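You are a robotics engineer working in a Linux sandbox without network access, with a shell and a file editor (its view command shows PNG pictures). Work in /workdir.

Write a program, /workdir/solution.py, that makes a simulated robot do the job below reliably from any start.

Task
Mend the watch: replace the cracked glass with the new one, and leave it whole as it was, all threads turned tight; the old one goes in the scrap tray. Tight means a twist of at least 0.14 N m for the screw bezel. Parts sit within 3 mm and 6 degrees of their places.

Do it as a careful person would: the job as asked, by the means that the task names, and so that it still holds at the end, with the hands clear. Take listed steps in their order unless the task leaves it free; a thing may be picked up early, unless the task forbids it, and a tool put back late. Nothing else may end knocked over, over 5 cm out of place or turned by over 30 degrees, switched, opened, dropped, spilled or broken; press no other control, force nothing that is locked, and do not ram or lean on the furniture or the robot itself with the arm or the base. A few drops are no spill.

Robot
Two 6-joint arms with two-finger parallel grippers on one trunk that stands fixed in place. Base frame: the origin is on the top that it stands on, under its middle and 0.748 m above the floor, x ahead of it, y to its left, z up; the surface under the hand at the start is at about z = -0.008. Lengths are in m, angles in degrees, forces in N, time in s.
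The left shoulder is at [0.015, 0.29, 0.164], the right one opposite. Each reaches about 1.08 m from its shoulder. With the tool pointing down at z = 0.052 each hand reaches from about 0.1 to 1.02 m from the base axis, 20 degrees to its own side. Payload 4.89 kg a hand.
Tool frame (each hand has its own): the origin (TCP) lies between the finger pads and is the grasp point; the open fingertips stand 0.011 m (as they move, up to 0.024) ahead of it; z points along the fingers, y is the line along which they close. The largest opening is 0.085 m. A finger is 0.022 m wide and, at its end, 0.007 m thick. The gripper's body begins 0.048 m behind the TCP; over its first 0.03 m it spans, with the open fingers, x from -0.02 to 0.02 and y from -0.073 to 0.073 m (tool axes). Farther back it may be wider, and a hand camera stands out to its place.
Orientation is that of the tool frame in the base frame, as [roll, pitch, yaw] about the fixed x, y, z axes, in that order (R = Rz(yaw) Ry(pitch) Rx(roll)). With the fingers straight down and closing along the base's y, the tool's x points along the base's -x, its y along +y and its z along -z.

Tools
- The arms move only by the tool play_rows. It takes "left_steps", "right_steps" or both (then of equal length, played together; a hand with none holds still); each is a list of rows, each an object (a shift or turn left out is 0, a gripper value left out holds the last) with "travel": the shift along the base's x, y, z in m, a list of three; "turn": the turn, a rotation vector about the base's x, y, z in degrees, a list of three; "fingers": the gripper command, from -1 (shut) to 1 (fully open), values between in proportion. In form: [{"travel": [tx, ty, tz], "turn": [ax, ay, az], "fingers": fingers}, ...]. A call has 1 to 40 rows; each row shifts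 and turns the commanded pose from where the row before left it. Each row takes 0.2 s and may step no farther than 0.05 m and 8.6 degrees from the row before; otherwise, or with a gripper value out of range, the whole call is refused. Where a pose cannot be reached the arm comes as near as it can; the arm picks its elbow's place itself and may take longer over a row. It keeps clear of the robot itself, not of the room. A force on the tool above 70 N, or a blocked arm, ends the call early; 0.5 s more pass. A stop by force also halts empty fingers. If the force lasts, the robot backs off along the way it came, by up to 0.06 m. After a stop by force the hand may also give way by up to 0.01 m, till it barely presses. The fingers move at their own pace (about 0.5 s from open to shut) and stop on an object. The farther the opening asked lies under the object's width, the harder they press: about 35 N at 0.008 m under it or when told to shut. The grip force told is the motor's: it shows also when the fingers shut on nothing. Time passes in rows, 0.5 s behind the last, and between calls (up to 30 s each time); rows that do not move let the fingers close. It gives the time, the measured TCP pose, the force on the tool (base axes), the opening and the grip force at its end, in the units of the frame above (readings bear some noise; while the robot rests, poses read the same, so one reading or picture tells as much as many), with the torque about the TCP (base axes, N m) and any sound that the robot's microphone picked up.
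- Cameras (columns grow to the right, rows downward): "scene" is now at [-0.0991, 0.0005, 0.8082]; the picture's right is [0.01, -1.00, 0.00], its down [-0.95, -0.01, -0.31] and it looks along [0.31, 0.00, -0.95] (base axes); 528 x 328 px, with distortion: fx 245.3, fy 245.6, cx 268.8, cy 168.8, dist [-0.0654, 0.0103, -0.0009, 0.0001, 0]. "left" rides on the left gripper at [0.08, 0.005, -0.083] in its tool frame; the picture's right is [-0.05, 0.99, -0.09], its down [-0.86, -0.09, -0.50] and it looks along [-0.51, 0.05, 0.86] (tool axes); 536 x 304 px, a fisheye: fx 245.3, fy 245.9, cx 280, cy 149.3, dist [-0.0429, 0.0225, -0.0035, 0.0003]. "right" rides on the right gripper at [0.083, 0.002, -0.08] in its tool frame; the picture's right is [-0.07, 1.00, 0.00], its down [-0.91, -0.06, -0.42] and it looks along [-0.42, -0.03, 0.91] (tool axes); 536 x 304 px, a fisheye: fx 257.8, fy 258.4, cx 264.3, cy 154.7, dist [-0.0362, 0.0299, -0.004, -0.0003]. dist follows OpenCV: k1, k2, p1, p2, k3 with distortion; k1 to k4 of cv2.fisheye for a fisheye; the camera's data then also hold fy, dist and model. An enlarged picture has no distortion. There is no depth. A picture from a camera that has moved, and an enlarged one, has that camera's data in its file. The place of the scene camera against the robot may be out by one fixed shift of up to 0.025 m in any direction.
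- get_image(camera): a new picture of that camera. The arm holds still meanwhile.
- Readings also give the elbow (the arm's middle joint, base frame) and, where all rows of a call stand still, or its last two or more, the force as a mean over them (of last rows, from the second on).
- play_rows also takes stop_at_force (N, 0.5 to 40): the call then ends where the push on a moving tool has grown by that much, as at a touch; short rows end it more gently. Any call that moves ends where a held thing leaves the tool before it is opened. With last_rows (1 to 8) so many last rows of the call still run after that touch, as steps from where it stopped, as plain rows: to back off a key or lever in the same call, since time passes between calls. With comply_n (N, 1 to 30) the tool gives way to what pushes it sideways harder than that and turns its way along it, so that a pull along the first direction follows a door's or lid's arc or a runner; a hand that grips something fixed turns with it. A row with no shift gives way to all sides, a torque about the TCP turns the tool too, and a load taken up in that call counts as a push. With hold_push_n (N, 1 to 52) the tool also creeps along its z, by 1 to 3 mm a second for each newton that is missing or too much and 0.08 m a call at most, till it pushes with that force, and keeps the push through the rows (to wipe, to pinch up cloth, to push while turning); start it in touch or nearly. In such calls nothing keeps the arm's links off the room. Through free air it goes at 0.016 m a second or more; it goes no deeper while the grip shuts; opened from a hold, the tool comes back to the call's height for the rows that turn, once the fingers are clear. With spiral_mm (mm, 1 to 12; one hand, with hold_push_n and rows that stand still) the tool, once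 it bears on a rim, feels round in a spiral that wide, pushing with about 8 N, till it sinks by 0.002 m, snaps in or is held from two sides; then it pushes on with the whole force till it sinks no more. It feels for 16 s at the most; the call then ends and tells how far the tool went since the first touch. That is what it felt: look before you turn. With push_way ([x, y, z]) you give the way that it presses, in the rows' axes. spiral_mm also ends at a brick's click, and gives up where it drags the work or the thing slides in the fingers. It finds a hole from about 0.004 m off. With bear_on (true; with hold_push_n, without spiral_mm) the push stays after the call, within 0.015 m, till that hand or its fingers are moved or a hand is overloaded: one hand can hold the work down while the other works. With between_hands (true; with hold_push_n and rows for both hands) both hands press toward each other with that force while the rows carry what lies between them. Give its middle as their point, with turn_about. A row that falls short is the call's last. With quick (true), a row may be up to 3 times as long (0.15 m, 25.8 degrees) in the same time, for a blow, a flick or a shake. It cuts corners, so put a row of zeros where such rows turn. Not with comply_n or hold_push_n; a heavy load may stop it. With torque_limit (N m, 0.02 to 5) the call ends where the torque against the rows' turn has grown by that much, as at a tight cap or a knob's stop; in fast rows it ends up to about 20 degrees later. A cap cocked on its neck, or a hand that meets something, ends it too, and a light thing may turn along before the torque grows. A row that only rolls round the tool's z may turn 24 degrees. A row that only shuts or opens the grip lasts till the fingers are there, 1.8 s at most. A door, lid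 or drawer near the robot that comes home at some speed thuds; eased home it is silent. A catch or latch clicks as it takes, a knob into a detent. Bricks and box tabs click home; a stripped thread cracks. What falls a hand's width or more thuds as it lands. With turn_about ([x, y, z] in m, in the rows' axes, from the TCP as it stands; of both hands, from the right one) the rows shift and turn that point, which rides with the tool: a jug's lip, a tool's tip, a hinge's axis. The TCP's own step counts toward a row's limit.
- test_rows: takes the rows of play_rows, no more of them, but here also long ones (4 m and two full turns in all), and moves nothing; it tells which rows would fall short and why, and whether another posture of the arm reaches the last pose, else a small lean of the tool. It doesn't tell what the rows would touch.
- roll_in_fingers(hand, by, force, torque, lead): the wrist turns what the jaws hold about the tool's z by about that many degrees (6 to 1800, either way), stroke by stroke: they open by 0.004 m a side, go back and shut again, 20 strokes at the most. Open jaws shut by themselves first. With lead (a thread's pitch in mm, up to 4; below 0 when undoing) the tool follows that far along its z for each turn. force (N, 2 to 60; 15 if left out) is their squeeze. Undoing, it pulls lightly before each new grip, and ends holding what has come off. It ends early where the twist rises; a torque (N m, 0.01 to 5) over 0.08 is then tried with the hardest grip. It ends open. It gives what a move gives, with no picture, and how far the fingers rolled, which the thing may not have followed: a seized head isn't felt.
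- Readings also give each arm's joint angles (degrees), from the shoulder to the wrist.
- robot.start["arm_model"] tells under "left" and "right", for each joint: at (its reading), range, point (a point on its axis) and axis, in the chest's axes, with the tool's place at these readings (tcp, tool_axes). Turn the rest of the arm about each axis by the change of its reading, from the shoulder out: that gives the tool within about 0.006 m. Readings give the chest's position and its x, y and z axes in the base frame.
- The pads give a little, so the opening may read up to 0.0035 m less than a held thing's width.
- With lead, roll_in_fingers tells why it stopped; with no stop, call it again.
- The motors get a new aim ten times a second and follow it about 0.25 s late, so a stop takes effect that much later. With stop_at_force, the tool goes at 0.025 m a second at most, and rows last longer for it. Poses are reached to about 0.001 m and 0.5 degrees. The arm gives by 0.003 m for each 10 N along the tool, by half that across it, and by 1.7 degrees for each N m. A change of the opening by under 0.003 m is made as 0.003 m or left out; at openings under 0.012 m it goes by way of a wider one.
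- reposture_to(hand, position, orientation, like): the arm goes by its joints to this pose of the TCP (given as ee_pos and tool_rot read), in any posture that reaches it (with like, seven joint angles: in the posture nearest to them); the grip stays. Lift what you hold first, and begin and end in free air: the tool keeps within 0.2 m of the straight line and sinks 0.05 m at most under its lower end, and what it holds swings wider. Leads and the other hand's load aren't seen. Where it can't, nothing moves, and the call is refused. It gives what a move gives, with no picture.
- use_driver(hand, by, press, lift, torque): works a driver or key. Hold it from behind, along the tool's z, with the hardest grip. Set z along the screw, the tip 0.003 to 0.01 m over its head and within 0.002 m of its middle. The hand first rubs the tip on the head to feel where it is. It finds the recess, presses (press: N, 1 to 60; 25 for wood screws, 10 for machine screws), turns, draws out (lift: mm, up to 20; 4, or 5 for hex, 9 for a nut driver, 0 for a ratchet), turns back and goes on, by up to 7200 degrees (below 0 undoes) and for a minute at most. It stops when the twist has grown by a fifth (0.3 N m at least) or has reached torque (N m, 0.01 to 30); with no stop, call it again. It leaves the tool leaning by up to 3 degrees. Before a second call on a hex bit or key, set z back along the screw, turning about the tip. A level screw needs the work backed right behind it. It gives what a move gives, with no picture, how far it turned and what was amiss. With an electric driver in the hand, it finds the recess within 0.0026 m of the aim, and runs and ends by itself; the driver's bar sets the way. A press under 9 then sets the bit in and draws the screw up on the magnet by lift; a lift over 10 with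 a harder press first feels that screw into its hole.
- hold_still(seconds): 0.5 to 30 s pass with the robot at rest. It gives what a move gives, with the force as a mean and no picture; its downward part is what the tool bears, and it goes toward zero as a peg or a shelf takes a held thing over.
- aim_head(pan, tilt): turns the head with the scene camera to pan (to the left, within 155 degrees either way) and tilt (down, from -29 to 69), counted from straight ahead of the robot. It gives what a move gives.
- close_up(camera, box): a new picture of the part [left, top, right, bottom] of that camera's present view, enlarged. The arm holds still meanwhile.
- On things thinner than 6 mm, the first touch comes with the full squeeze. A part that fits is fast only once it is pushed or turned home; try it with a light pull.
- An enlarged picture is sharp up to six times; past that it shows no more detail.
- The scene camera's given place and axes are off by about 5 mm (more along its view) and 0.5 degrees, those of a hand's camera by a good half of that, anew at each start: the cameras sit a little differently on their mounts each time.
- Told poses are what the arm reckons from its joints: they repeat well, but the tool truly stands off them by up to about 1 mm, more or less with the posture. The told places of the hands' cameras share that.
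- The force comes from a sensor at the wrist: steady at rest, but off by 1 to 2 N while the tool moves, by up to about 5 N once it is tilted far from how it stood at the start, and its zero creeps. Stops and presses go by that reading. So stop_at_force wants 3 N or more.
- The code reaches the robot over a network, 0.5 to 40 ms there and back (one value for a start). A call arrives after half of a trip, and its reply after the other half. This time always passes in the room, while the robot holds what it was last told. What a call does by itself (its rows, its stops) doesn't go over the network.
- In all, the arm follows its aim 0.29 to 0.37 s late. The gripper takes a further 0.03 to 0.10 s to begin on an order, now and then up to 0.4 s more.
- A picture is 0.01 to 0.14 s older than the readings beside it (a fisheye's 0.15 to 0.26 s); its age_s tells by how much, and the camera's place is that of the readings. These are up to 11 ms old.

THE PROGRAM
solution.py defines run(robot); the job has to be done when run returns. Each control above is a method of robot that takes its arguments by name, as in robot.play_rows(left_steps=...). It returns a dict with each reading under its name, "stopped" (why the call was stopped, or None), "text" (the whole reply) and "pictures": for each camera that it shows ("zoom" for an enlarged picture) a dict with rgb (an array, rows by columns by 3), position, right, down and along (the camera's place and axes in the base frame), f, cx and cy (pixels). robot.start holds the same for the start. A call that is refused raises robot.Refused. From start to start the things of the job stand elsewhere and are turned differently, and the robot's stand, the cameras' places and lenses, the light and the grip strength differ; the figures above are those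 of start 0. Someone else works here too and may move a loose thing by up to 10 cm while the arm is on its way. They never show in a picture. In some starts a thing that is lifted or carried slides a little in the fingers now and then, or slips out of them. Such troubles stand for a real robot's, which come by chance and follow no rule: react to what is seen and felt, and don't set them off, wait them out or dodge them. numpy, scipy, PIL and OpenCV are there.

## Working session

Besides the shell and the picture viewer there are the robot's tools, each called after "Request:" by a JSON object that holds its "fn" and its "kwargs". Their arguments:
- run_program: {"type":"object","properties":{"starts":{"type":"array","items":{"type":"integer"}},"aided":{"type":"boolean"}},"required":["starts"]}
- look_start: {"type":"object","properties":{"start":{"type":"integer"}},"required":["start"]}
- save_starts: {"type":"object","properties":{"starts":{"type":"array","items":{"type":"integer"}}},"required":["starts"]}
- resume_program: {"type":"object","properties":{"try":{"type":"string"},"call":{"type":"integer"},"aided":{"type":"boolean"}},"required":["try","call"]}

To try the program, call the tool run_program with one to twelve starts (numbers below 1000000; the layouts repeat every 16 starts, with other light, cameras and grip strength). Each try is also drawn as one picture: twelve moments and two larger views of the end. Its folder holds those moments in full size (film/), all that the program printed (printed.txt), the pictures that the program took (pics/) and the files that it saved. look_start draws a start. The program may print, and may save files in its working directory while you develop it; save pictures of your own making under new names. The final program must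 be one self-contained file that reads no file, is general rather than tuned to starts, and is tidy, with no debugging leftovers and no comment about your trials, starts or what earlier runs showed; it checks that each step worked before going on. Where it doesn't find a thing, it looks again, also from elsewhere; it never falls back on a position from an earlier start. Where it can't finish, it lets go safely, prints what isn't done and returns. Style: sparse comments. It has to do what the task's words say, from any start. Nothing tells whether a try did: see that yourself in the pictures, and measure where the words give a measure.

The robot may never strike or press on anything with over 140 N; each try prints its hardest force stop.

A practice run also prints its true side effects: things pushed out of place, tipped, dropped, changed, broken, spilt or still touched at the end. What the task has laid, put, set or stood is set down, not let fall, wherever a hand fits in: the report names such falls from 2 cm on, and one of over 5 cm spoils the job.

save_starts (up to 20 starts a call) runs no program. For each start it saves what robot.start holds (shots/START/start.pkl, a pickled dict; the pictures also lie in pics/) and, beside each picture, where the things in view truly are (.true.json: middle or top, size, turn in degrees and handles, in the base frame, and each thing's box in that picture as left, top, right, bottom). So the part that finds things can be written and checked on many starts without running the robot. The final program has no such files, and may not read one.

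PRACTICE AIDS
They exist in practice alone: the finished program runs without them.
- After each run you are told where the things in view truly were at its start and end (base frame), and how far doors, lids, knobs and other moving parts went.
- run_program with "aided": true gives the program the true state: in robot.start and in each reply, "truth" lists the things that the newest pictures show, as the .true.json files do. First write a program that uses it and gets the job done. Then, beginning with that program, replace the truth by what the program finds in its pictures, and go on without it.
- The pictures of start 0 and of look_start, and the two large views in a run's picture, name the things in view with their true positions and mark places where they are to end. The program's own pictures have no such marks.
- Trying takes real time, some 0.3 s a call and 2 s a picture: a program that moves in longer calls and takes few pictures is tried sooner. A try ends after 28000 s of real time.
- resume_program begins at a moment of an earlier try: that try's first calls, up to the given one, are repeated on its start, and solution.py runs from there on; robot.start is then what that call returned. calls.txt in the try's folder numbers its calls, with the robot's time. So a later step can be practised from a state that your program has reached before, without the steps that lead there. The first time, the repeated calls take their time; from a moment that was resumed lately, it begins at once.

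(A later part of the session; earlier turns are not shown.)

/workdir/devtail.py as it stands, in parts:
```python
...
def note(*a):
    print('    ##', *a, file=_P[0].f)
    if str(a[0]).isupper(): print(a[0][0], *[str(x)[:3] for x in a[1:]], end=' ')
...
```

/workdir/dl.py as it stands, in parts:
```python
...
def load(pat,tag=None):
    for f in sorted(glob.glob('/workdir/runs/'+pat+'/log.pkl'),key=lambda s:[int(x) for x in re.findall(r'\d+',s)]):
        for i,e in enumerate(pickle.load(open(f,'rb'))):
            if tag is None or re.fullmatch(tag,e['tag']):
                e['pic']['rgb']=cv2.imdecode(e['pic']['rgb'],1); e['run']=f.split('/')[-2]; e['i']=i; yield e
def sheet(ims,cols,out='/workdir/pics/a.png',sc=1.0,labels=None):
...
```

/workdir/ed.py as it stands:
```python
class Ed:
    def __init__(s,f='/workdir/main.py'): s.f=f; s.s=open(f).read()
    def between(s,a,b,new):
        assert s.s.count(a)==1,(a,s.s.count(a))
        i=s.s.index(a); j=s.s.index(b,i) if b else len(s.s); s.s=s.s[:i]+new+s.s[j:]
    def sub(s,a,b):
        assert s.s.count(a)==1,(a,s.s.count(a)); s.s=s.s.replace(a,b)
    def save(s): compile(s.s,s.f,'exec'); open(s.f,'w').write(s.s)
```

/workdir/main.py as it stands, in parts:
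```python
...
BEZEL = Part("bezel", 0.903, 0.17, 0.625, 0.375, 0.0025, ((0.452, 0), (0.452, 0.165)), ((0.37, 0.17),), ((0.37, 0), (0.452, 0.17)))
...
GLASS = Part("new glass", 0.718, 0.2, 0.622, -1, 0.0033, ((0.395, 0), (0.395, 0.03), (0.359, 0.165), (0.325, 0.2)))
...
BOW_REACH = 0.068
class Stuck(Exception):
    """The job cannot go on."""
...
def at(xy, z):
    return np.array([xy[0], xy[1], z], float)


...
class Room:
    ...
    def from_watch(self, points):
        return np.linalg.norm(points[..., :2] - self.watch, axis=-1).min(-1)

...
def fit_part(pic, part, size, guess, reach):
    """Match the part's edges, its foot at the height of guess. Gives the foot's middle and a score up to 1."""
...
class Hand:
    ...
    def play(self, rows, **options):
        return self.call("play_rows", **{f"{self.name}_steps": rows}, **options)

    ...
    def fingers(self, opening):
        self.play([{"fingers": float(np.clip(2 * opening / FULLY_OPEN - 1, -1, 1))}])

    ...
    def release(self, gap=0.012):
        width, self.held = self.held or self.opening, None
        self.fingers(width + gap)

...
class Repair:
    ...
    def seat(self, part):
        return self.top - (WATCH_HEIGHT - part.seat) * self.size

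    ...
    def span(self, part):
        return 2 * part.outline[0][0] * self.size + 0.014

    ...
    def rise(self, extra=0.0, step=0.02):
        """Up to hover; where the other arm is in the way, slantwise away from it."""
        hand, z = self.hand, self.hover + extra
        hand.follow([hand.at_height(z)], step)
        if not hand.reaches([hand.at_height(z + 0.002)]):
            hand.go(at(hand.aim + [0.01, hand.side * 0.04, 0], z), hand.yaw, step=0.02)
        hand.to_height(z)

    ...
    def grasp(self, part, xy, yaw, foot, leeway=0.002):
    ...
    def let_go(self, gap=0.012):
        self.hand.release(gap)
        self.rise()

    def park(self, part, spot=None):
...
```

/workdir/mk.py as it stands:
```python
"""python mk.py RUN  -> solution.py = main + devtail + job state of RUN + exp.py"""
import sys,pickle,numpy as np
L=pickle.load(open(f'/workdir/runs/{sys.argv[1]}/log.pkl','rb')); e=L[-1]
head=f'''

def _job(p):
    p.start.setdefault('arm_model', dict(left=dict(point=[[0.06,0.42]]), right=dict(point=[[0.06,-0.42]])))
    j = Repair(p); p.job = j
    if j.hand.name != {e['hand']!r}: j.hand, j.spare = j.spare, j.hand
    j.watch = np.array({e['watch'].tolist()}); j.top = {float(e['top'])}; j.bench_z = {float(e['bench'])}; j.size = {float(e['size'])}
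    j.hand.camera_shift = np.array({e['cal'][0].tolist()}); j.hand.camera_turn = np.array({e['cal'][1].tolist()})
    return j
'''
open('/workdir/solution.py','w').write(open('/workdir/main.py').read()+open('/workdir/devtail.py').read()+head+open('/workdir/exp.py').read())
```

Request:
{"fn": "run_program", "kwargs": {"starts": [1004,1005,1006,1007,1008,1009,1010,1011,1012,1013,1014,1015]}}

```text
start 1004: the program ran to its end; ended at 772 s after 526 calls; force stops 0; side effects: none; picture: runs/052_start1004/film.png
truly, at the start (base frame, m): new glass middle [0.262, -0.004, 0.005], turned 3.0 degrees; sealing ring middle [0.167, 0.115, 0.038], turned -94.0 degrees; watch lid middle [0.167, 0.115, 0.041], turned -94.0 degrees; cracked glass middle [0.167, 0.115, 0.039], turned -94.0 degrees; scrap tray top [0.168, -0.169, 0.004], turned -103.0 degrees; leaflet middle [0.454, 0.018, 0.123], turned -78.0 degrees
truly, at the end (base frame, m): new glass middle [0.166, 0.115, 0.039], turned 4.0 degrees; sealing ring middle [0.167, 0.115, 0.038], turned -60.0 degrees; screw bezel middle [0.167, 0.115, 0.038], turned -13.0 degrees; watch lid middle [0.167, 0.115, 0.041], turned -93.0 degrees; cracked glass middle [0.17, -0.167, 0.009], turned -66.0 degrees; scrap tray top [0.168, -0.169, 0.004], turned -103.0 degrees; leaflet middle [0.454, 0.018, 0.123], turned -78.0 degrees; scrap tray middle [0.168, -0.169, 0.009], turned -103.0 degrees; lens rest middle [0.306, -0.94, 0.009], turned -94.0 degrees; white frame middle [0.198, -0.933, 0.02], turned -94.0 degrees; frame rest middle [0.196, -0.933, 0.007], turned -94.0 degrees
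The watch is mended.

start 1005: the program ran to its end; ended at 836 s after 551 calls; force stops 0; side effects: none; picture: runs/052_start1005/film.png
truly, at the start (base frame, m): new glass middle [0.048, -0.165, 0.001], turned -107.0 degrees; watch lid middle [0.159, 0.021, 0.036], turned -95.0 degrees; cracked glass middle [0.159, 0.021, 0.035], turned -95.0 degrees; scrap tray top [0.213, -0.192, -0.001], turned -17.0 degrees; leaflet middle [0.469, -0.042, 0.125], turned -102.0 degrees
truly, at the end (base frame, m): new glass middle [0.158, 0.021, 0.035], turned -107.0 degrees; sealing ring middle [0.158, 0.021, 0.034], turned -35.0 degrees; screw bezel middle [0.159, 0.021, 0.034], turned 41.0 degrees; watch lid middle [0.159, 0.021, 0.036], turned -95.0 degrees; cracked glass middle [0.213, -0.188, 0.005], turned 10.0 degrees; scrap tray top [0.213, -0.192, -0.001], turned -17.0 degrees; scrap tray middle [0.213, -0.192, 0.004], turned -17.0 degrees; leaflet middle [0.469, -0.042, 0.125], turned -102.0 degrees; lens rest middle [0.274, -1.037, 0.005], turned -95.0 degrees
The watch is mended.

start 1006: the program ran to its end; ended at 735 s after 497 calls; force stops 0; side effects: none; picture: runs/052_start1006/film.png
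truly, at the start (base frame, m): new glass middle [0.267, 0.08, -0.003], turned 27.0 degrees; sealing ring middle [0.178, 0.11, 0.033], turned -83.0 degrees; watch lid middle [0.178, 0.11, 0.036], turned -83.0 degrees; cracked glass middle [0.178, 0.11, 0.034], turned -83.0 degrees; scrap tray top [0.226, -0.166, -0.005], turned -95.0 degrees; leaflet middle [0.499, 0.137, 0.129], turned -64.0 degrees; scrap tray middle [0.226, -0.166, 0.0], turned -95.0 degrees
truly, at the end (base frame, m): new glass middle [0.178, 0.111, 0.034], turned 27.0 degrees; sealing ring middle [0.178, 0.11, 0.033], turned -59.0 degrees; screw bezel middle [0.178, 0.11, 0.034], turned 69.0 degrees; watch lid middle [0.178, 0.11, 0.036], turned -81.0 degrees; cracked glass middle [0.226, -0.162, 0.001], turned -76.0 degrees; scrap tray top [0.226, -0.166, -0.005], turned -95.0 degrees; leaflet middle [0.499, 0.137, 0.129], turned -64.0 degrees; scrap tray middle [0.226, -0.166, 0.0], turned -95.0 degrees; white frame middle [0.394, -0.917, 0.011], turned -83.0 degrees; frame rest middle [0.392, -0.917, -0.002], turned -83.0 degrees; lens rest middle [0.502, -0.905, 0.0], turned -83.0 degrees
The watch is mended.

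start 1007: the program ran to its end; ended at 887 s after 599 calls; force stops 0; side effects: none; picture: runs/052_start1007/film.png
truly, at the start (base frame, m): new glass middle [0.203, 0.007, -0.003], turned -141.0 degrees; sealing ring middle [0.164, 0.117, 0.03], turned -95.0 degrees; watch lid middle [0.164, 0.117, 0.032], turned -95.0 degrees; cracked glass middle [0.164, 0.117, 0.031], turned -95.0 degrees; scrap tray top [0.118, -0.126, -0.005], turned -104.0 degrees; leaflet middle [0.458, 0.074, 0.118], turned -85.0 degrees
truly, at the end (base frame, m): new glass middle [0.165, 0.117, 0.031], turned -141.0 degrees; sealing ring middle [0.164, 0.117, 0.03], turned -56.0 degrees; screw bezel middle [0.164, 0.117, 0.03], turned -71.0 degrees; watch lid middle [0.164, 0.117, 0.032], turned -93.0 degrees; cracked glass middle [0.121, -0.123, 0.001], turned -70.0 degrees; scrap tray top [0.118, -0.126, -0.005], turned -104.0 degrees; leaflet middle [0.458, 0.074, 0.118], turned -85.0 degrees; scrap tray middle [0.118, -0.126, 0.0], turned -104.0 degrees; lens rest middle [0.278, -0.941, 0.001], turned -95.0 degrees; white frame middle [0.171, -0.932, 0.012], turned -95.0 degrees; frame rest middle [0.169, -0.932, -0.001], turned -95.0 degrees
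The watch is mended.

start 1008: the program ran to its end; ended at 860 s after 571 calls; force stops 0; side effects: none; picture: runs/052_start1008/film.png
truly, at the start (base frame, m): new glass middle [0.167, 0.01, -0.003], turned -59.0 degrees; watch lid middle [0.097, 0.059, 0.033], turned -84.0 degrees; scrap tray top [0.119, -0.2, -0.005], turned -163.0 degrees; leaflet middle [0.437, -0.044, 0.126], turned -95.0 degrees
truly, at the end (base frame, m): new glass middle [0.096, 0.059, 0.032], turned -59.0 degrees; sealing ring middle [0.096, 0.059, 0.031], turned -19.0 degrees; screw bezel middle [0.097, 0.059, 0.031], turned -72.0 degrees; watch lid middle [0.097, 0.059, 0.033], turned -83.0 degrees; cracked glass middle [0.118, -0.202, 0.001], turned 56.0 degrees; scrap tray top [0.119, -0.2, -0.005], turned -163.0 degrees; scrap tray middle [0.119, -0.2, 0.0], turned -163.0 degrees; leaflet middle [0.437, -0.044, 0.126], turned -95.0 degrees; white frame middle [0.3, -0.97, 0.012], turned -84.0 degrees; lens rest middle [0.408, -0.959, 0.002], turned -84.0 degrees; frame rest middle [0.298, -0.971, -0.001], turned -84.0 degrees
The watch is mended.

start 1009: the program ran to its end; ended at 804 s after 617 calls; force stops 0; side effects: none; picture: runs/052_start1009/film.png
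truly, at the start (base frame, m): new glass middle [0.066, 0.176, 0.004], turned -165.0 degrees; sealing ring middle [0.106, 0.076, 0.038], turned -89.0 degrees; watch lid middle [0.106, 0.076, 0.041], turned -89.0 degrees; cracked glass middle [0.106, 0.076, 0.039], turned -89.0 degrees; scrap tray top [0.12, -0.207, 0.002], turned -96.0 degrees; leaflet middle [0.365, -0.05, 0.129], turned -86.0 degrees
truly, at the end (base frame, m): new glass middle [0.105, 0.076, 0.039], turned -135.0 degrees; sealing ring middle [0.106, 0.076, 0.038], turned -64.0 degrees; screw bezel middle [0.106, 0.076, 0.039], turned -55.0 degrees; watch lid middle [0.106, 0.076, 0.041], turned -81.0 degrees; cracked glass middle [0.123, -0.204, 0.008], turned -80.0 degrees; scrap tray top [0.12, -0.207, 0.002], turned -96.0 degrees; leaflet middle [0.365, -0.05, 0.129], turned -86.0 degrees; scrap tray middle [0.12, -0.207, 0.007], turned -96.0 degrees; lens rest middle [0.333, -0.964, 0.007], turned -89.0 degrees; white frame middle [0.225, -0.967, 0.02], turned -89.0 degrees; frame rest middle [0.223, -0.967, 0.006], turned -89.0 degrees
The watch is mended.

start 1010: the program ran to its end; ended at 843 s after 623 calls; force stops 0; side effects: none; picture: runs/052_start1010/film.png
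truly, at the start (base frame, m): new glass middle [0.11, -0.012, 0.005], turned 168.0 degrees; watch lid middle [0.164, 0.111, 0.04], turned -88.0 degrees; cracked glass middle [0.164, 0.111, 0.039], turned -88.0 degrees; scrap tray top [0.184, -0.187, 0.003], turned -105.0 degrees; leaflet middle [0.432, 0.18, 0.138], turned -105.0 degrees
truly, at the end (base frame, m): new glass middle [0.164, 0.112, 0.039], turned 167.0 degrees; sealing ring middle [0.164, 0.111, 0.038], turned -64.0 degrees; screw bezel middle [0.164, 0.111, 0.038], turned -142.0 degrees; watch lid middle [0.164, 0.111, 0.04], turned -87.0 degrees; cracked glass middle [0.187, -0.184, 0.009], turned -78.0 degrees; scrap tray top [0.184, -0.187, 0.003], turned -105.0 degrees; leaflet middle [0.432, 0.18, 0.138], turned -105.0 degrees; scrap tray middle [0.184, -0.187, 0.009], turned -105.0 degrees; white frame middle [0.296, -0.929, 0.019], turned -88.0 degrees; lens rest middle [0.404, -0.926, 0.009], turned -88.0 degrees; frame rest middle [0.294, -0.93, 0.006], turned -88.0 degrees
The watch is mended.

start 1011: the program ran to its end; ended at 749 s after 504 calls; force stops 0; side effects: none; picture: runs/052_start1011/film.png
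truly, at the start (base frame, m): new glass middle [0.274, -0.037, -0.004], turned 148.0 degrees; sealing ring middle [0.165, 0.156, 0.029], turned -88.0 degrees; watch lid middle [0.165, 0.156, 0.031], turned -88.0 degrees; cracked glass middle [0.165, 0.156, 0.03], turned -88.0 degrees; scrap tray top [0.191, -0.131, -0.006], turned -82.0 degrees; leaflet middle [0.524, 0.114, 0.133], turned -73.0 degrees
truly, at the end (base frame, m): new glass middle [0.165, 0.156, 0.03], turned 149.0 degrees; sealing ring middle [0.165, 0.156, 0.029], turned -63.0 degrees; screw bezel middle [0.165, 0.156, 0.029], turned -39.0 degrees; watch lid middle [0.165, 0.156, 0.031], turned -87.0 degrees; cracked glass middle [0.193, -0.129, -0.001], turned -78.0 degrees; scrap tray top [0.191, -0.131, -0.006], turned -82.0 degrees; scrap tray middle [0.191, -0.131, -0.001], turned -82.0 degrees; leaflet middle [0.524, 0.114, 0.133], turned -73.0 degrees; white frame middle [0.3, -0.885, 0.011], turned -88.0 degrees; lens rest middle [0.408, -0.881, 0.0], turned -88.0 degrees; frame rest middle [0.298, -0.885, -0.002], turned -88.0 degrees
The watch is mended.

start 1012: the program ran to its end; ended at 853 s after 595 calls; force stops 0; side effects: none; picture: runs/052_start1012/film.png
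truly, at the start (base frame, m): new glass middle [0.21, 0.168, -0.001], turned -158.0 degrees; watch lid middle [0.191, 0.055, 0.038], turned -95.0 degrees; cracked glass middle [0.191, 0.055, 0.037], turned -95.0 degrees; scrap tray top [0.167, -0.139, -0.003], turned 146.0 degrees; leaflet middle [0.452, -0.083, 0.136], turned -81.0 degrees
truly, at the end (base frame, m): new glass middle [0.191, 0.055, 0.037], turned -157.0 degrees; sealing ring middle [0.191, 0.055, 0.035], turned 5.0 degrees; screw bezel middle [0.191, 0.055, 0.036], turned 89.0 degrees; watch lid middle [0.191, 0.055, 0.038], turned -95.0 degrees; cracked glass middle [0.169, -0.136, 0.003], turned 38.0 degrees; scrap tray top [0.167, -0.139, -0.003], turned 146.0 degrees; scrap tray middle [0.167, -0.139, 0.002], turned 146.0 degrees; leaflet middle [0.452, -0.083, 0.136], turned -81.0 degrees; lens rest middle [0.297, -1.005, 0.002], turned -95.0 degrees; white frame middle [0.19, -0.995, 0.013], turned -95.0 degrees
The watch is mended.

start 1013: the program ran to its end; ended at 819 s after 541 calls; force stops 0; side effects: none; picture: runs/052_start1013/film.png
truly, at the start (base frame, m): new glass middle [0.267, 0.049, -0.001], turned 111.0 degrees; watch lid middle [0.163, 0.142, 0.034], turned -84.0 degrees; cracked glass middle [0.163, 0.142, 0.033], turned -84.0 degrees; scrap tray top [0.216, -0.125, -0.002], turned -84.0 degrees; leaflet middle [0.437, 0.209, 0.135], turned -80.0 degrees
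truly, at the end (base frame, m): new glass middle [0.163, 0.143, 0.033], turned 111.0 degrees; sealing ring middle [0.163, 0.142, 0.032], turned -36.0 degrees; screw bezel middle [0.163, 0.142, 0.032], turned -4.0 degrees; watch lid middle [0.163, 0.142, 0.034], turned -84.0 degrees; cracked glass middle [0.217, -0.124, 0.003], turned -54.0 degrees; scrap tray top [0.216, -0.125, -0.002], turned -84.0 degrees; leaflet middle [0.437, 0.209, 0.135], turned -80.0 degrees; scrap tray middle [0.216, -0.125, 0.002], turned -84.0 degrees; white frame middle [0.363, -0.887, 0.015], turned -84.0 degrees; frame rest middle [0.361, -0.887, 0.002], turned -84.0 degrees; lens rest middle [0.471, -0.877, 0.004], turned -84.0 degrees
The watch is mended.

start 1014: the program ran to its end; ended at 684 s after 519 calls; force stops 0; side effects: none; picture: runs/052_start1014/film.png
truly, at the start (base frame, m): new glass middle [0.165, 0.071, 0.006], turned -9.0 degrees; watch lid middle [0.094, 0.115, 0.042], turned -97.0 degrees; cracked glass middle [0.094, 0.115, 0.041], turned -97.0 degrees; scrap tray top [0.115, -0.11, 0.004], turned 30.0 degrees; leaflet middle [0.38, 0.096, 0.136], turned -108.0 degrees
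truly, at the end (base frame, m): new glass middle [0.094, 0.115, 0.041], turned -9.0 degrees; sealing ring middle [0.093, 0.116, 0.04], turned -11.0 degrees; screw bezel middle [0.118, -0.248, 0.005], turned -11.0 degrees; watch lid middle [0.214, 0.167, 0.007], turned -100.0 degrees; cracked glass middle [0.118, -0.106, 0.01], turned -45.0 degrees; scrap tray top [0.115, -0.11, 0.004], turned 30.0 degrees; scrap tray middle [0.115, -0.11, 0.009], turned 30.0 degrees; leaflet middle [0.38, 0.096, 0.136], turned -108.0 degrees; lens rest middle [0.179, -0.946, 0.009], turned -97.0 degrees
Stopped: [ 0.118 -0.248  0.089] is out of reach. Not done: screw the bezel tight, click the lid on.

start 1015: the program ran to its end; ended at 819 s after 531 calls; force stops 0; side effects: none; picture: runs/052_start1015/film.png
truly, at the start (base frame, m): new glass middle [0.193, -0.049, -0.004], turned 57.0 degrees; watch lid middle [0.191, 0.141, 0.034], turned -95.0 degrees; cracked glass middle [0.191, 0.141, 0.032], turned -95.0 degrees; scrap tray top [0.187, -0.146, -0.006], turned -89.0 degrees; leaflet middle [0.435, 0.088, 0.117], turned -85.0 degrees
truly, at the end (base frame, m): 
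The watch is mended.
```

View /workdir/runs/052_start1014/film.png

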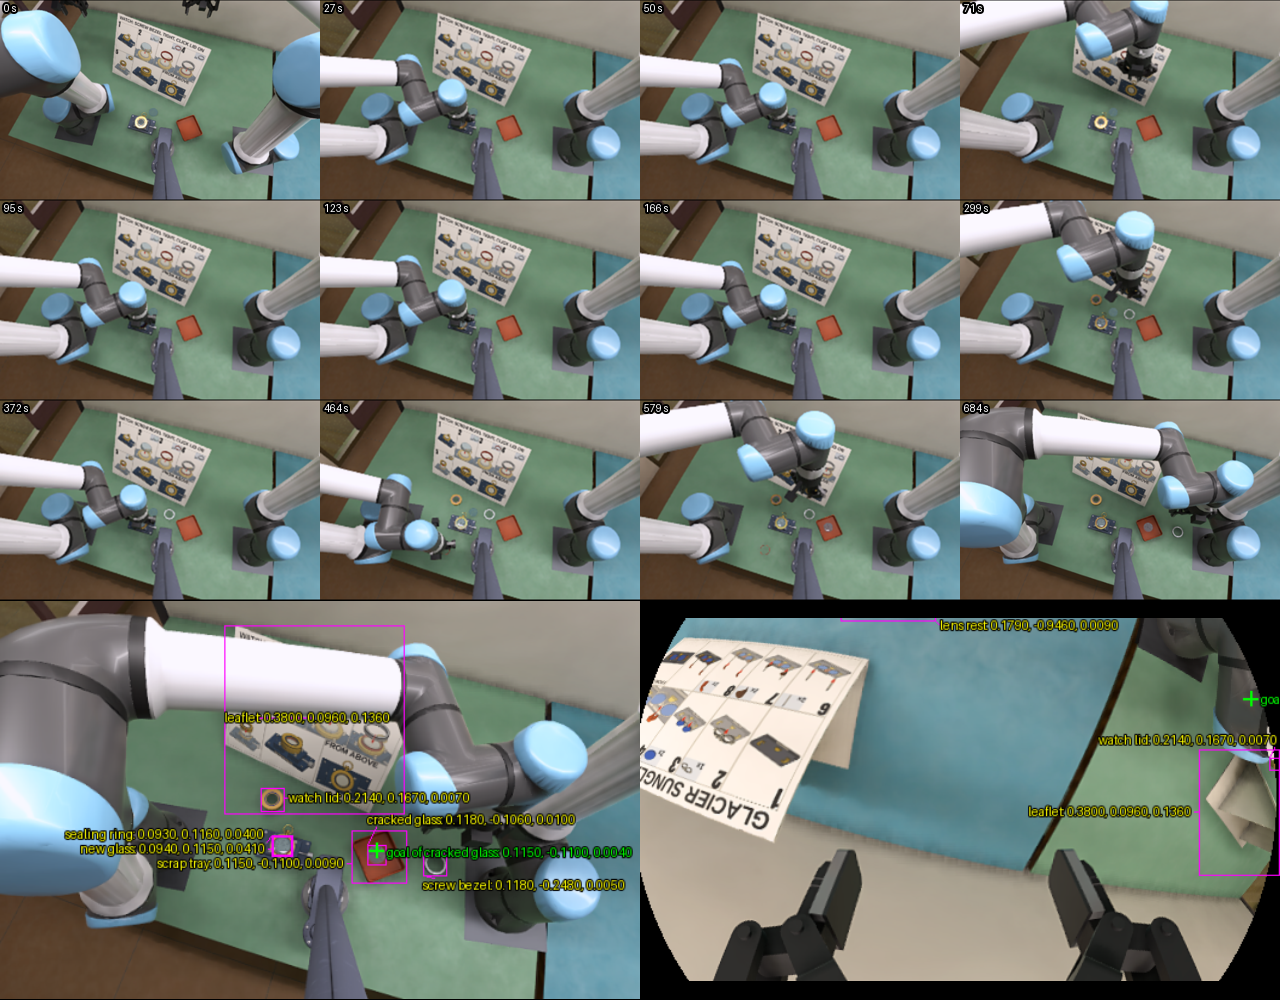

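```bash
cd /workdir; ls runs/052_start1014; tail -40 runs/052_start1014/calls.txt | cut -c1-170
```

```text
calls.txt
film
film.png
pics
printed.txt
solution.py
480 641.4 s test_rows
481 643.6 s play_rows
482 644.6 s hold_still
483 644.7 s close_up
484 645.9 s play_rows
485 645.9 s test_rows
486 646.8 s play_rows
487 647.8 s play_rows
488 652.3 s play_rows
489 654.5 s play_rows
490 656.5 s play_rows
491 656.5 s test_rows
492 656.6 s test_rows
493 658.4 s play_rows
494 659.5 s hold_still
495 659.5 s close_up
496 659.5 s test_rows
497 659.5 s test_rows
498 660.4 s play_rows
499 662.5 s play_rows
500 663.5 s hold_still
501 663.5 s get_image
502 663.6 s test_rows
503 663.6 s test_rows
504 664.7 s play_rows
505 664.7 s test_rows
506 667.6 s play_rows
507 670.6 s play_rows
508 675.5 s play_rows
509 676.6 s play_rows
510 678.1 s play_rows
511 678.1 s test_rows
512 679.4 s play_rows
513 680.2 s play_rows
514 680.3 s test_rows
515 681.3 s play_rows
516 681.4 s test_rows
517 681.4 s test_rows
518 682.2 s play_rows
519 684.3 s play_rows
```

```bash
cd /workdir; ls runs/052_start1014/pics | tail -6; python - <<'E'
import glob,cv2
from dl import *
fs=sorted(glob.glob('runs/052_start1014/pics/*.png'))[-3:]
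sheet([cv2.imread(f)[...,::-1].copy() for f in fs],3,sc=0.7)
E
```

```text
526_zoom.json
526_zoom.png
538_zoom.json
538_zoom.png
544_left.json
544_left.png
```

View /workdir/pics/a.png

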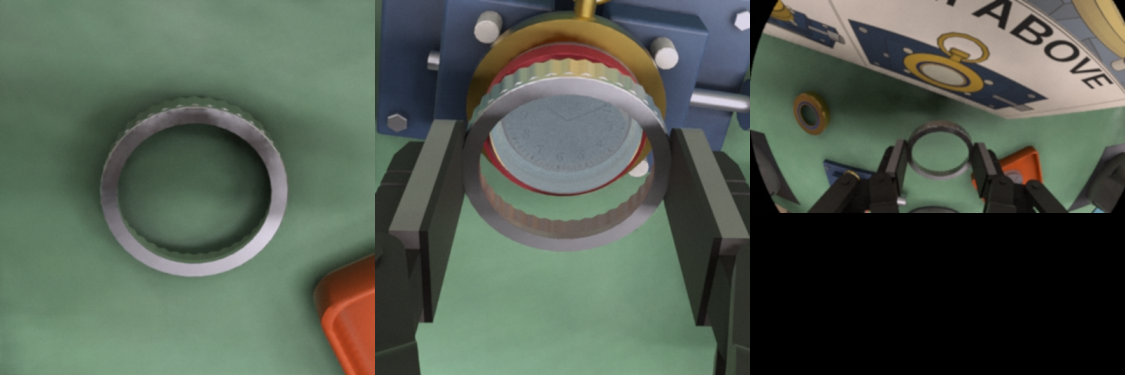

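```bash
cd /workdir; python - <<'E'
import json,cv2,numpy as np,main as M
p=json.load(open('runs/052_start1014/pics/538_zoom.json')); 
p={k:(np.array(v) if isinstance(v,list) else v) for k,v in p.items()}; p['rgb']=cv2.imread('runs/052_start1014/pics/538_zoom.png')[...,::-1]
import pickle
e=pickle.load(open('runs/050_start214/log.pkl','rb'))[-1]; s=e['size']
z=e['top']-(M.WATCH_HEIGHT-M.GLASS.seat)*s+0.2*s+0.007
g=np.array([*e['watch'],z]); f,sc=M.fit_part(p,M.BEZEL,s,g,0.01); print((f-g)*1e3,sc)
E
cat > e1.py <<'E'
from ed import Ed
e=Ed()
e.sub('''class Slipped(''','''class OutOfReach(Stuck):
    """No way leads to a pose; nothing has moved."""


class Slipped(''')
e.sub('''            raise Stuck(f"{at(xy, z).round(3)} is out of reach")''','''            self.misses.append((at(xy, z), yaw))
            raise OutOfReach(f"{at(xy, z).round(3)} is out of reach")''')
e.sub('''                self.let_go(0.02)
''','''                self.let_go(0.02)
            except OutOfReach:
                note("OUT")
                if self.hand.held:
                    self.park(part)
''')
e.sub('''        merit[clear < 0.004] = -np.inf''','''        merit[(clear < 0.004) | (np.linalg.norm(spots - self.spare.foot, axis=1) < 0.23)] = -np.inf''')
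e.sub('''        return score > 0.4 and self.grasp(part, foot, yaw, self.bench_z)''','''        self.vacated = foot[:2]
        return score > 0.4 and self.grasp(part, foot, yaw, self.bench_z)''')
e.sub('''            self.park(part)
            return False''','''            self.park(part, self.vacated)
            return False''')
e.sub('''self.origin = self.pics_before = self.room_before = None''','''self.origin = self.vacated = self.pics_before = self.room_before = None''')
e.save()
E
python e1.py; grep -h "on bench" runs/04[6-9]_*/trace.txt runs/050_*/trace.txt | sed 's/.*\[ *//; s/\].*//' | awk '$2<-0.16{printf "%.2f %.2f\n",$1,$2}' | sort | uniq -c | tr '\n' ';' | sed 's/  */ /g'; python - <<'E'
import pickle,glob
for f in sorted(glob.glob('/workdir/shots/*/start.pkl'))[:3]:
    s=pickle.load(open(f,'rb')); print(s['arm_model']['right']['point'][0])
E
```

```text
[ 2.62842369 -1.43368565  0.        ] 0.44730717
 1 -0.00 -0.22; 1 -0.00 -0.23; 1 -0.00 -0.24; 2 0.00 -0.23; 1 0.00 -0.24; 1 0.01 -0.18; 1 0.01 -0.20; 2 0.01 -0.22; 2 0.01 -0.23; 3 0.02 -0.21; 3 0.03 -0.20; 4 0.03 -0.21; 1 0.03 -0.22; 3 0.04 -0.20; 1 0.04 -0.22; 1 0.04 -0.23; 2 0.05 -0.17; 1 0.05 -0.18; 1 0.05 -0.22; 1 0.06 -0.18; 2 0.06 -0.21; 2 0.06 -0.22; 1 0.07 -0.17; 1 0.07 -0.18; 2 0.07 -0.22; 1 0.08 -0.22; 2 0.09 -0.23;[0.06, -0.42, 0.0]
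[0.06, -0.42, 0.0]
[0.06, -0.42, 0.0]
```

```bash
cd /workdir; cat > e1.py <<'E'
from ed import Ed
e=Ed()
e.sub('''        merit[(clear < 0.004) | (np.linalg.norm(spots - self.spare.foot, axis=1) < 0.23)] = -np.inf''','''        merit[clear < 0.004] = -np.inf''')
e.sub('''                        room.from_watch(spots[:, None]) - BOW_REACH - self.span(part) / 2]''','''                        room.from_watch(spots[:, None]) - BOW_REACH - self.span(part) / 2,
                        0.4 * (np.linalg.norm(spots - self.spare.foot, axis=1) - 0.185)]''')
e.save()
E
python e1.py; cat main.py devtail.py > solution.py; python -c "import solution"
```

```text
(no output)
```

Request:
{"fn": "run_program", "kwargs": {"starts": [1014,230,246,232,248,225,240,235,251,231,237,239], "aided": true}}

```text
start 1014: the program ran to its end; ended at 767 s after 491 calls; force stops 0; side effects: none; picture: runs/053_start1014/film.png
truly, at the start (base frame, m): new glass middle [0.165, 0.071, 0.006], turned -9.0 degrees; watch lid middle [0.094, 0.115, 0.042], turned -97.0 degrees; cracked glass middle [0.094, 0.115, 0.041], turned -97.0 degrees; scrap tray top [0.115, -0.11, 0.004], turned 30.0 degrees; leaflet middle [0.38, 0.096, 0.136], turned -108.0 degrees
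truly, at the end (base frame, m): new glass middle [0.094, 0.115, 0.041], turned -9.0 degrees; sealing ring middle [0.094, 0.115, 0.04], turned -82.0 degrees; screw bezel middle [0.094, 0.115, 0.04], turned -82.0 degrees; watch lid middle [0.094, 0.115, 0.042], turned -97.0 degrees; cracked glass middle [0.119, -0.108, 0.01], turned -127.0 degrees; scrap tray top [0.115, -0.11, 0.004], turned 30.0 degrees; scrap tray middle [0.115, -0.11, 0.009], turned 30.0 degrees; leaflet middle [0.38, 0.096, 0.136], turned -108.0 degrees; lens rest middle [0.179, -0.946, 0.009], turned -97.0 degrees
The watch is mended.
END [(1, -8), (1, -9), (1, -9), (1, -7)] 4

start 230: the program ran to its end; ended at 790 s after 520 calls; force stops 0; side effects: none; picture: runs/053_start230/film.png
truly, at the start (base frame, m): new glass middle [0.165, 0.071, 0.006], turned -9.0 degrees; sealing ring middle [0.094, 0.115, 0.04], turned -97.0 degrees; watch lid middle [0.094, 0.115, 0.042], turned -97.0 degrees; cracked glass middle [0.094, 0.115, 0.041], turned -97.0 degrees; scrap tray top [0.115, -0.11, 0.004], turned 30.0 degrees; leaflet middle [0.38, 0.096, 0.136], turned -108.0 degrees
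truly, at the end (base frame, m): new glass middle [0.094, 0.115, 0.041], turned -9.0 degrees; sealing ring middle [0.094, 0.115, 0.04], turned -71.0 degrees; screw bezel middle [0.094, 0.115, 0.04], turned -110.0 degrees; watch lid middle [0.094, 0.115, 0.042], turned -97.0 degrees; cracked glass middle [0.12, -0.106, 0.01], turned -116.0 degrees; scrap tray top [0.115, -0.11, 0.004], turned 30.0 degrees; scrap tray middle [0.115, -0.11, 0.009], turned 30.0 degrees; leaflet middle [0.38, 0.096, 0.136], turned -108.0 degrees; lens rest middle [0.179, -0.946, 0.009], turned -97.0 degrees
The watch is mended.
END [(1, -8), (1, -9), (1, -9), (1, -7)] 6

start 246: the program ran to its end; ended at 856 s after 593 calls; force stops 0; side effects: none; picture: runs/053_start246/film.png
truly, at the start (base frame, m): new glass middle [0.165, 0.071, 0.006], turned -9.0 degrees; watch lid middle [0.094, 0.115, 0.042], turned -97.0 degrees; cracked glass middle [0.094, 0.115, 0.041], turned -97.0 degrees; scrap tray top [0.115, -0.11, 0.004], turned 30.0 degrees; leaflet middle [0.38, 0.096, 0.136], turned -108.0 degrees
truly, at the end (base frame, m): new glass middle [0.094, 0.115, 0.041], turned -10.0 degrees; sealing ring middle [0.094, 0.115, 0.04], turned -83.0 degrees; screw bezel middle [0.094, 0.115, 0.04], turned -145.0 degrees; watch lid middle [0.094, 0.115, 0.042], turned -98.0 degrees; cracked glass middle [0.12, -0.106, 0.01], turned -127.0 degrees; scrap tray top [0.115, -0.11, 0.004], turned 30.0 degrees; leaflet middle [0.38, 0.096, 0.136], turned -108.0 degrees; scrap tray middle [0.115, -0.11, 0.009], turned 30.0 degrees; lens rest middle [0.179, -0.946, 0.009], turned -97.0 degrees
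S bez R 0 The watch is mended.
END [(1, -8), (1, -9), (1, -9), (1, -7)] 6

start 232: the program ran to its end; ended at 761 s after 506 calls; force stops 0; side effects: none; picture: runs/053_start232/film.png
truly, at the start (base frame, m): new glass middle [0.137, 0.003, -0.001], turned 32.0 degrees; watch lid middle [0.136, 0.148, 0.038], turned -84.0 degrees; cracked glass middle [0.136, 0.148, 0.037], turned -84.0 degrees; scrap tray top [0.178, -0.148, -0.002], turned -93.0 degrees; leaflet middle [0.416, 0.049, 0.116], turned -69.0 degrees
truly, at the end (base frame, m): new glass middle [0.135, 0.149, 0.037], turned 32.0 degrees; sealing ring middle [0.136, 0.148, 0.035], turned -84.0 degrees; screw bezel middle [0.136, 0.148, 0.036], turned -21.0 degrees; watch lid middle [0.136, 0.148, 0.038], turned -82.0 degrees; cracked glass middle [0.181, -0.145, 0.004], turned -83.0 degrees; scrap tray top [0.178, -0.148, -0.002], turned -93.0 degrees; leaflet middle [0.416, 0.049, 0.116], turned -69.0 degrees; scrap tray middle [0.178, -0.148, 0.003], turned -93.0 degrees; white frame middle [0.35, -0.879, 0.015], turned -84.0 degrees; frame rest middle [0.348, -0.879, 0.001], turned -84.0 degrees; lens rest middle [0.458, -0.867, 0.003], turned -84.0 degrees
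The watch is mended.
END [(1, -8), (0, -10), (0, -9), (0, -7)] 4

start 248: the program ran to its end; ended at 809 s after 551 calls; force stops 0; side effects: none; picture: runs/053_start248/film.png
truly, at the start (base frame, m): new glass middle [0.137, 0.003, -0.001], turned 32.0 degrees; sealing ring middle [0.136, 0.148, 0.035], turned -84.0 degrees; watch lid middle [0.136, 0.148, 0.038], turned -84.0 degrees; cracked glass middle [0.136, 0.148, 0.037], turned -84.0 degrees; scrap tray top [0.178, -0.148, -0.002], turned -93.0 degrees; leaflet middle [0.416, 0.049, 0.116], turned -69.0 degrees
truly, at the end (base frame, m): new glass middle [0.135, 0.149, 0.037], turned 32.0 degrees; sealing ring middle [0.135, 0.148, 0.035], turned -64.0 degrees; screw bezel middle [0.136, 0.148, 0.036], turned -23.0 degrees; watch lid middle [0.136, 0.148, 0.038], turned -81.0 degrees; cracked glass middle [0.178, -0.145, 0.004], turned -64.0 degrees; scrap tray top [0.178, -0.148, -0.002], turned -93.0 degrees; leaflet middle [0.416, 0.049, 0.116], turned -69.0 degrees; scrap tray middle [0.178, -0.148, 0.003], turned -93.0 degrees; white frame middle [0.35, -0.879, 0.015], turned -84.0 degrees; frame rest middle [0.348, -0.879, 0.001], turned -84.0 degrees; lens rest middle [0.458, -0.867, 0.003], turned -84.0 degrees
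S lid The watch is mended.
END [(1, -8), (1, -10), (0, -9), (0, -7)] 3

start 225: the program ran to its end; ended at 878 s after 688 calls; force stops 0; side effects: none; picture: runs/053_start225/film.png
truly, at the start (base frame, m): new glass middle [0.066, 0.176, 0.004], turned -165.0 degrees; sealing ring middle [0.106, 0.076, 0.038], turned -89.0 degrees; watch lid middle [0.106, 0.076, 0.041], turned -89.0 degrees; cracked glass middle [0.106, 0.076, 0.039], turned -89.0 degrees; scrap tray top [0.12, -0.207, 0.002], turned -96.0 degrees; leaflet middle [0.365, -0.05, 0.129], turned -86.0 degrees
truly, at the end (base frame, m): new glass middle [0.106, 0.076, 0.039], turned -144.0 degrees; sealing ring middle [0.106, 0.076, 0.038], turned -23.0 degrees; screw bezel middle [0.106, 0.076, 0.039], turned -56.0 degrees; watch lid middle [0.106, 0.076, 0.041], turned -126.0 degrees; cracked glass middle [0.123, -0.203, 0.008], turned -39.0 degrees; scrap tray top [0.12, -0.207, 0.002], turned -96.0 degrees; leaflet middle [0.365, -0.05, 0.129], turned -86.0 degrees; scrap tray middle [0.12, -0.207, 0.007], turned -96.0 degrees; lens rest middle [0.333, -0.964, 0.007], turned -89.0 degrees; white frame middle [0.225, -0.967, 0.02], turned -89.0 degrees; frame rest middle [0.223, -0.967, 0.006], turned -89.0 degrees
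S lid R 0 The watch is mended.
END [(1, -8), (1, -9), (1, -8), (1, -6)] 5

start 240: the program ran to its end; ended at 830 s after 561 calls; force stops 0; side effects: none; picture: runs/053_start240/film.png
truly, at the start (base frame, m): new glass middle [0.167, 0.01, -0.003], turned -59.0 degrees; watch lid middle [0.097, 0.059, 0.033], turned -84.0 degrees; cracked glass middle [0.097, 0.059, 0.032], turned -84.0 degrees; scrap tray top [0.119, -0.2, -0.005], turned -163.0 degrees; leaflet middle [0.437, -0.044, 0.126], turned -95.0 degrees
truly, at the end (base frame, m): new glass middle [0.096, 0.059, 0.032], turned -59.0 degrees; sealing ring middle [0.096, 0.059, 0.031], turned -17.0 degrees; screw bezel middle [0.097, 0.059, 0.031], turned -74.0 degrees; watch lid middle [0.097, 0.059, 0.033], turned -89.0 degrees; cracked glass middle [0.123, -0.198, 0.001], turned 75.0 degrees; scrap tray top [0.119, -0.2, -0.005], turned -163.0 degrees; scrap tray middle [0.119, -0.2, 0.0], turned -163.0 degrees; leaflet middle [0.437, -0.044, 0.126], turned -95.0 degrees; white frame middle [0.3, -0.97, 0.012], turned -84.0 degrees; lens rest middle [0.408, -0.959, 0.002], turned -84.0 degrees; frame rest middle [0.298, -0.971, -0.001], turned -84.0 degrees
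The watch is mended.
END [(0, -8), (0, -9), (1, -9), (1, -7)] 4

start 235: the program ran to its end; ended at 773 s after 502 calls; force stops 0; side effects: none; picture: runs/053_start235/film.png
truly, at the start (base frame, m): new glass middle [0.257, 0.044, 0.004], turned 126.0 degrees; sealing ring middle [0.204, -0.07, 0.036], turned 97.0 degrees; watch lid middle [0.204, -0.07, 0.038], turned 97.0 degrees; cracked glass middle [0.204, -0.07, 0.037], turned 97.0 degrees; scrap tray top [0.163, 0.232, 0.002], turned 91.0 degrees
truly, at the end (base frame, m): new glass middle [0.204, -0.07, 0.037], turned 125.0 degrees; sealing ring middle [0.205, -0.07, 0.036], turned 114.0 degrees; screw bezel middle [0.204, -0.07, 0.036], turned -144.0 degrees; watch lid middle [0.204, -0.07, 0.038], turned 98.0 degrees; cracked glass middle [0.168, 0.227, 0.008], turned 97.0 degrees; scrap tray top [0.163, 0.232, 0.002], turned 91.0 degrees; scrap tray middle [0.163, 0.232, 0.008], turned 91.0 degrees; leaflet middle [-0.171, -0.037, 0.129], turned 95.0 degrees
The watch is mended.
END [(0, -7), (1, -8), (0, -8), (0, -6)] 7

start 251: the program ran to its end; ended at 779 s after 507 calls; force stops 0; side effects: none; picture: runs/053_start251/film.png
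truly, at the start (base frame, m): new glass middle [0.257, 0.044, 0.004], turned 126.0 degrees; watch lid middle [0.204, -0.07, 0.038], turned 97.0 degrees; cracked glass middle [0.204, -0.07, 0.037], turned 97.0 degrees; scrap tray top [0.163, 0.232, 0.002], turned 91.0 degrees
truly, at the end (base frame, m): new glass middle [0.204, -0.07, 0.037], turned 124.0 degrees; sealing ring middle [0.204, -0.07, 0.036], turned 112.0 degrees; screw bezel middle [0.204, -0.07, 0.036], turned -143.0 degrees; watch lid middle [0.204, -0.07, 0.038], turned 98.0 degrees; cracked glass middle [0.166, 0.228, 0.008], turned 98.0 degrees; scrap tray top [0.163, 0.232, 0.002], turned 91.0 degrees; scrap tray middle [0.163, 0.232, 0.008], turned 91.0 degrees; leaflet middle [-0.171, -0.037, 0.129], turned 95.0 degrees
The watch is mended.
END [(0, -8), (0, -9), (0, -9), (0, -7)] 5

start 231: the program ran to its end; ended at 878 s after 599 calls; force stops 0; side effects: none; picture: runs/053_start231/film.png
truly, at the start (base frame, m): new glass middle [0.193, -0.049, -0.004], turned 57.0 degrees; watch lid middle [0.191, 0.141, 0.034], turned -95.0 degrees; cracked glass middle [0.191, 0.141, 0.032], turned -95.0 degrees; scrap tray top [0.187, -0.146, -0.006], turned -89.0 degrees; leaflet middle [0.435, 0.088, 0.117], turned -85.0 degrees
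truly, at the end (base frame, m): 
S bez S bez R 0 The watch is mended.
END [(191, -45), (1, -7)] 287

start 237: the program ran to its end; ended at 863 s after 641 calls; force stops 0; side effects: none; picture: runs/053_start237/film.png
truly, at the start (base frame, m): new glass middle [0.048, -0.165, 0.001], turned -107.0 degrees; sealing ring middle [0.159, 0.021, 0.034], turned -95.0 degrees; watch lid middle [0.159, 0.021, 0.036], turned -95.0 degrees; cracked glass middle [0.159, 0.021, 0.035], turned -95.0 degrees; scrap tray top [0.213, -0.192, -0.001], turned -17.0 degrees; leaflet middle [0.469, -0.042, 0.125], turned -102.0 degrees; scrap tray middle [0.213, -0.192, 0.004], turned -17.0 degrees
truly, at the end (base frame, m): new glass middle [0.158, 0.021, 0.035], turned -74.0 degrees; sealing ring middle [0.158, 0.021, 0.034], turned -43.0 degrees; screw bezel middle [0.159, 0.021, 0.034], turned 39.0 degrees; watch lid middle [0.159, 0.021, 0.036], turned -95.0 degrees; cracked glass middle [0.217, -0.187, 0.005], turned 3.0 degrees; scrap tray top [0.213, -0.192, -0.001], turned -17.0 degrees; scrap tray middle [0.213, -0.192, 0.004], turned -17.0 degrees; leaflet middle [0.469, -0.042, 0.125], turned -102.0 degrees; lens rest middle [0.274, -1.037, 0.005], turned -95.0 degrees
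R 0 The watch is mended.
END [(1, -8), (1, -9), (1, -9), (1, -7)] 6

start 239: the program ran to its end; ended at 787 s after 515 calls; force stops 0; side effects: none; picture: runs/053_start239/film.png
truly, at the start (base frame, m): new glass middle [0.203, 0.007, -0.003], turned -141.0 degrees; sealing ring middle [0.164, 0.117, 0.03], turned -95.0 degrees; watch lid middle [0.164, 0.117, 0.032], turned -95.0 degrees; cracked glass middle [0.164, 0.117, 0.031], turned -95.0 degrees; scrap tray top [0.118, -0.126, -0.005], turned -104.0 degrees; leaflet middle [0.458, 0.074, 0.118], turned -85.0 degrees
truly, at the end (base frame, m): new glass middle [0.164, 0.117, 0.031], turned -141.0 degrees; sealing ring middle [0.164, 0.117, 0.03], turned -80.0 degrees; screw bezel middle [0.164, 0.117, 0.03], turned -22.0 degrees; watch lid middle [0.164, 0.117, 0.032], turned -94.0 degrees; cracked glass middle [0.121, -0.123, 0.001], turned -95.0 degrees; scrap tray top [0.118, -0.126, -0.005], turned -104.0 degrees; leaflet middle [0.458, 0.074, 0.118], turned -85.0 degrees; scrap tray middle [0.118, -0.126, 0.0], turned -104.0 degrees; lens rest middle [0.278, -0.941, 0.001], turned -95.0 degrees; white frame middle [0.171, -0.932, 0.012], turned -95.0 degrees; frame rest middle [0.169, -0.932, -0.001], turned -95.0 degrees
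S lid The watch is mended.
END [(1, -7), (1, -8), (1, -8), (1, -6)] 4
```

```bash
cd /workdir; grep "##" runs/053_start237/trace.txt | sed 's/ *## //; s/  */ /g' | tr '\n' ';' | cut -c1-900; echo; for s in 240 246; do grep "tighten_bezel/gauge" runs/053_start$s/trace.txt | tail -1 | cut -c1-130; t=$(grep "tighten_bezel/gauge" runs/053_start$s/trace.txt | tail -1 | grep -o " t[0-9]*" | tr -d ' t'); awk -v t=$t '$2>t-1.5 && $2<t+1.5' runs/053_start$s/calls.txt; done
cat > exp.py <<'E'
def _experiment(p):
    j=_job(p); h=j.hand
    j.grasp(BEZEL,j.watch,40,j.seat(BEZEL)); h.fingers(0)
    def state():
        r=p.hold_still(seconds=0.6); tz=r['left_ft_torque'][2]
        p.get_image(camera='left'); return tz, p.truth['screw bezel']['yaw']
    t0,y0=state(); print('start',t0,y0)
    for sgn,n in ((-1,5),(1,14)):
        out=[]
        for _ in range(n):
            h.play([{'turn':[0,0,sgn*0.4]}]*2); t,y=state(); out.append((round(t-t0,2),y))
            if sgn<0 and abs(t-t0)>0.19: break
        print('tighten' if sgn<0 else 'undo',out)
    h.release(); j.rise()
E
python mk.py 053_start240
```

```text
gauge new glass 0.2;gauge bezel -0.3;shift 5.5;shift 5.8;shift 3.1;shift 6.6;shift 0.5;shift 0.8;tray [ 0.2125 -0.1905] 0.199 0.202;in tray 0.89;on bench new glass [ 0.0472 -0.1656 -0.0043] 0.69 0.43;R 0;on bench new glass [ 0.0676 0.1125 -0.0043] 0.65 0.4;in hand new glass [-0.7 0. 0. ] 0.69;settle new glass 0.5 0.3;gauge new glass -0.1;on bench ring [ 0.1815 0.1522 -0.0043] 0.85 0.86;in hand ring [-0.2 0. 0. ] 0.78;settle ring -0.0 -0.2;ring [-0.7 0.2 0. ] 0.8;on bench bezel [ 0.27 0.0965 -0.0043] 0.68 0.54;in hand bezel [0. 0. 0.] 0.55;settle bezel 3.6 3.5;gauge bezel -0.2;on bench lid [ 0.2785 -0.0165 -0.0043] 0.89 0.48;in hand lid [-0.7 -0.2 0. ] 0.85;settle lid 0.9 0.8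;gauge lid -0.2;snaps 20 1;

500 put_on/move/deliver/tighten_bezel/gauge/touch/rise play  t761 l [96.2, 59.1, 80.1] [180.0, -0.1, 0.1] F [-0.1, 0.2, -1.2] Tz 0
498 760.3 s play_rows
499 760.3 s test_rows
500 761.1 s play_rows
501 761.1 s test_rows
532 put_on/move/deliver/tighten_bezel/gauge/touch/rise play  t784 l [95.2, 115.5, 88.9] [179.7, 0.1, 0.3] F [0.1, 0.4, -0.3] Tz -0
530 782.7 s play_rows
531 782.7 s test_rows
532 783.6 s play_rows
533 783.6 s test_rows
```

Request:
{"fn": "resume_program", "kwargs": {"try": "053_start240", "call": 500, "aided": true}}

```text
start 240: the program ran to its end; ended at 808 s after 59 calls; force stops 0; side effects: none; picture: runs/054_start240/film.png
truly, at the start (base frame, m): new glass middle [0.167, 0.01, -0.003], turned -59.0 degrees; watch lid middle [0.097, 0.059, 0.033], turned -84.0 degrees; cracked glass middle [0.097, 0.059, 0.032], turned -84.0 degrees; scrap tray top [0.119, -0.2, -0.005], turned -163.0 degrees; leaflet middle [0.437, -0.044, 0.126], turned -95.0 degrees
truly, at the end (base frame, m): new glass middle [0.096, 0.059, 0.032], turned -59.0 degrees; sealing ring middle [0.096, 0.059, 0.031], turned -17.0 degrees; screw bezel middle [0.097, 0.059, 0.031], turned -64.0 degrees; watch lid middle [0.247, 0.032, -0.001], turned -84.0 degrees; cracked glass middle [0.123, -0.198, 0.001], turned 75.0 degrees; scrap tray top [0.119, -0.2, -0.005], turned -163.0 degrees; scrap tray middle [0.119, -0.2, 0.0], turned -163.0 degrees; leaflet middle [0.437, -0.044, 0.126], turned -95.0 degrees; white frame middle [0.3, -0.97, 0.012], turned -84.0 degrees; lens rest middle [0.408, -0.959, 0.002], turned -84.0 degrees; frame rest middle [0.298, -0.971, -0.001], turned -84.0 degrees
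start 0.02 -74.0
tighten [(0.22, -74.0)]
undo [(0.03, -74.0), (-0.19, -73.0), (-0.18, -72.0), (-0.19, -72.0), (-0.2, -71.0), (-0.2, -70.0), (-0.19, -69.0), (-0.18, -69.0), (-0.18, -68.0), (-0.19, -67.0), (-0.15, -66.0), (-0.16, -65.0), (-0.15, -65.0), (-0.15, -64.0)]
END [(0, -8), (0, -9), (1, -9), (153, -41)] 4
```

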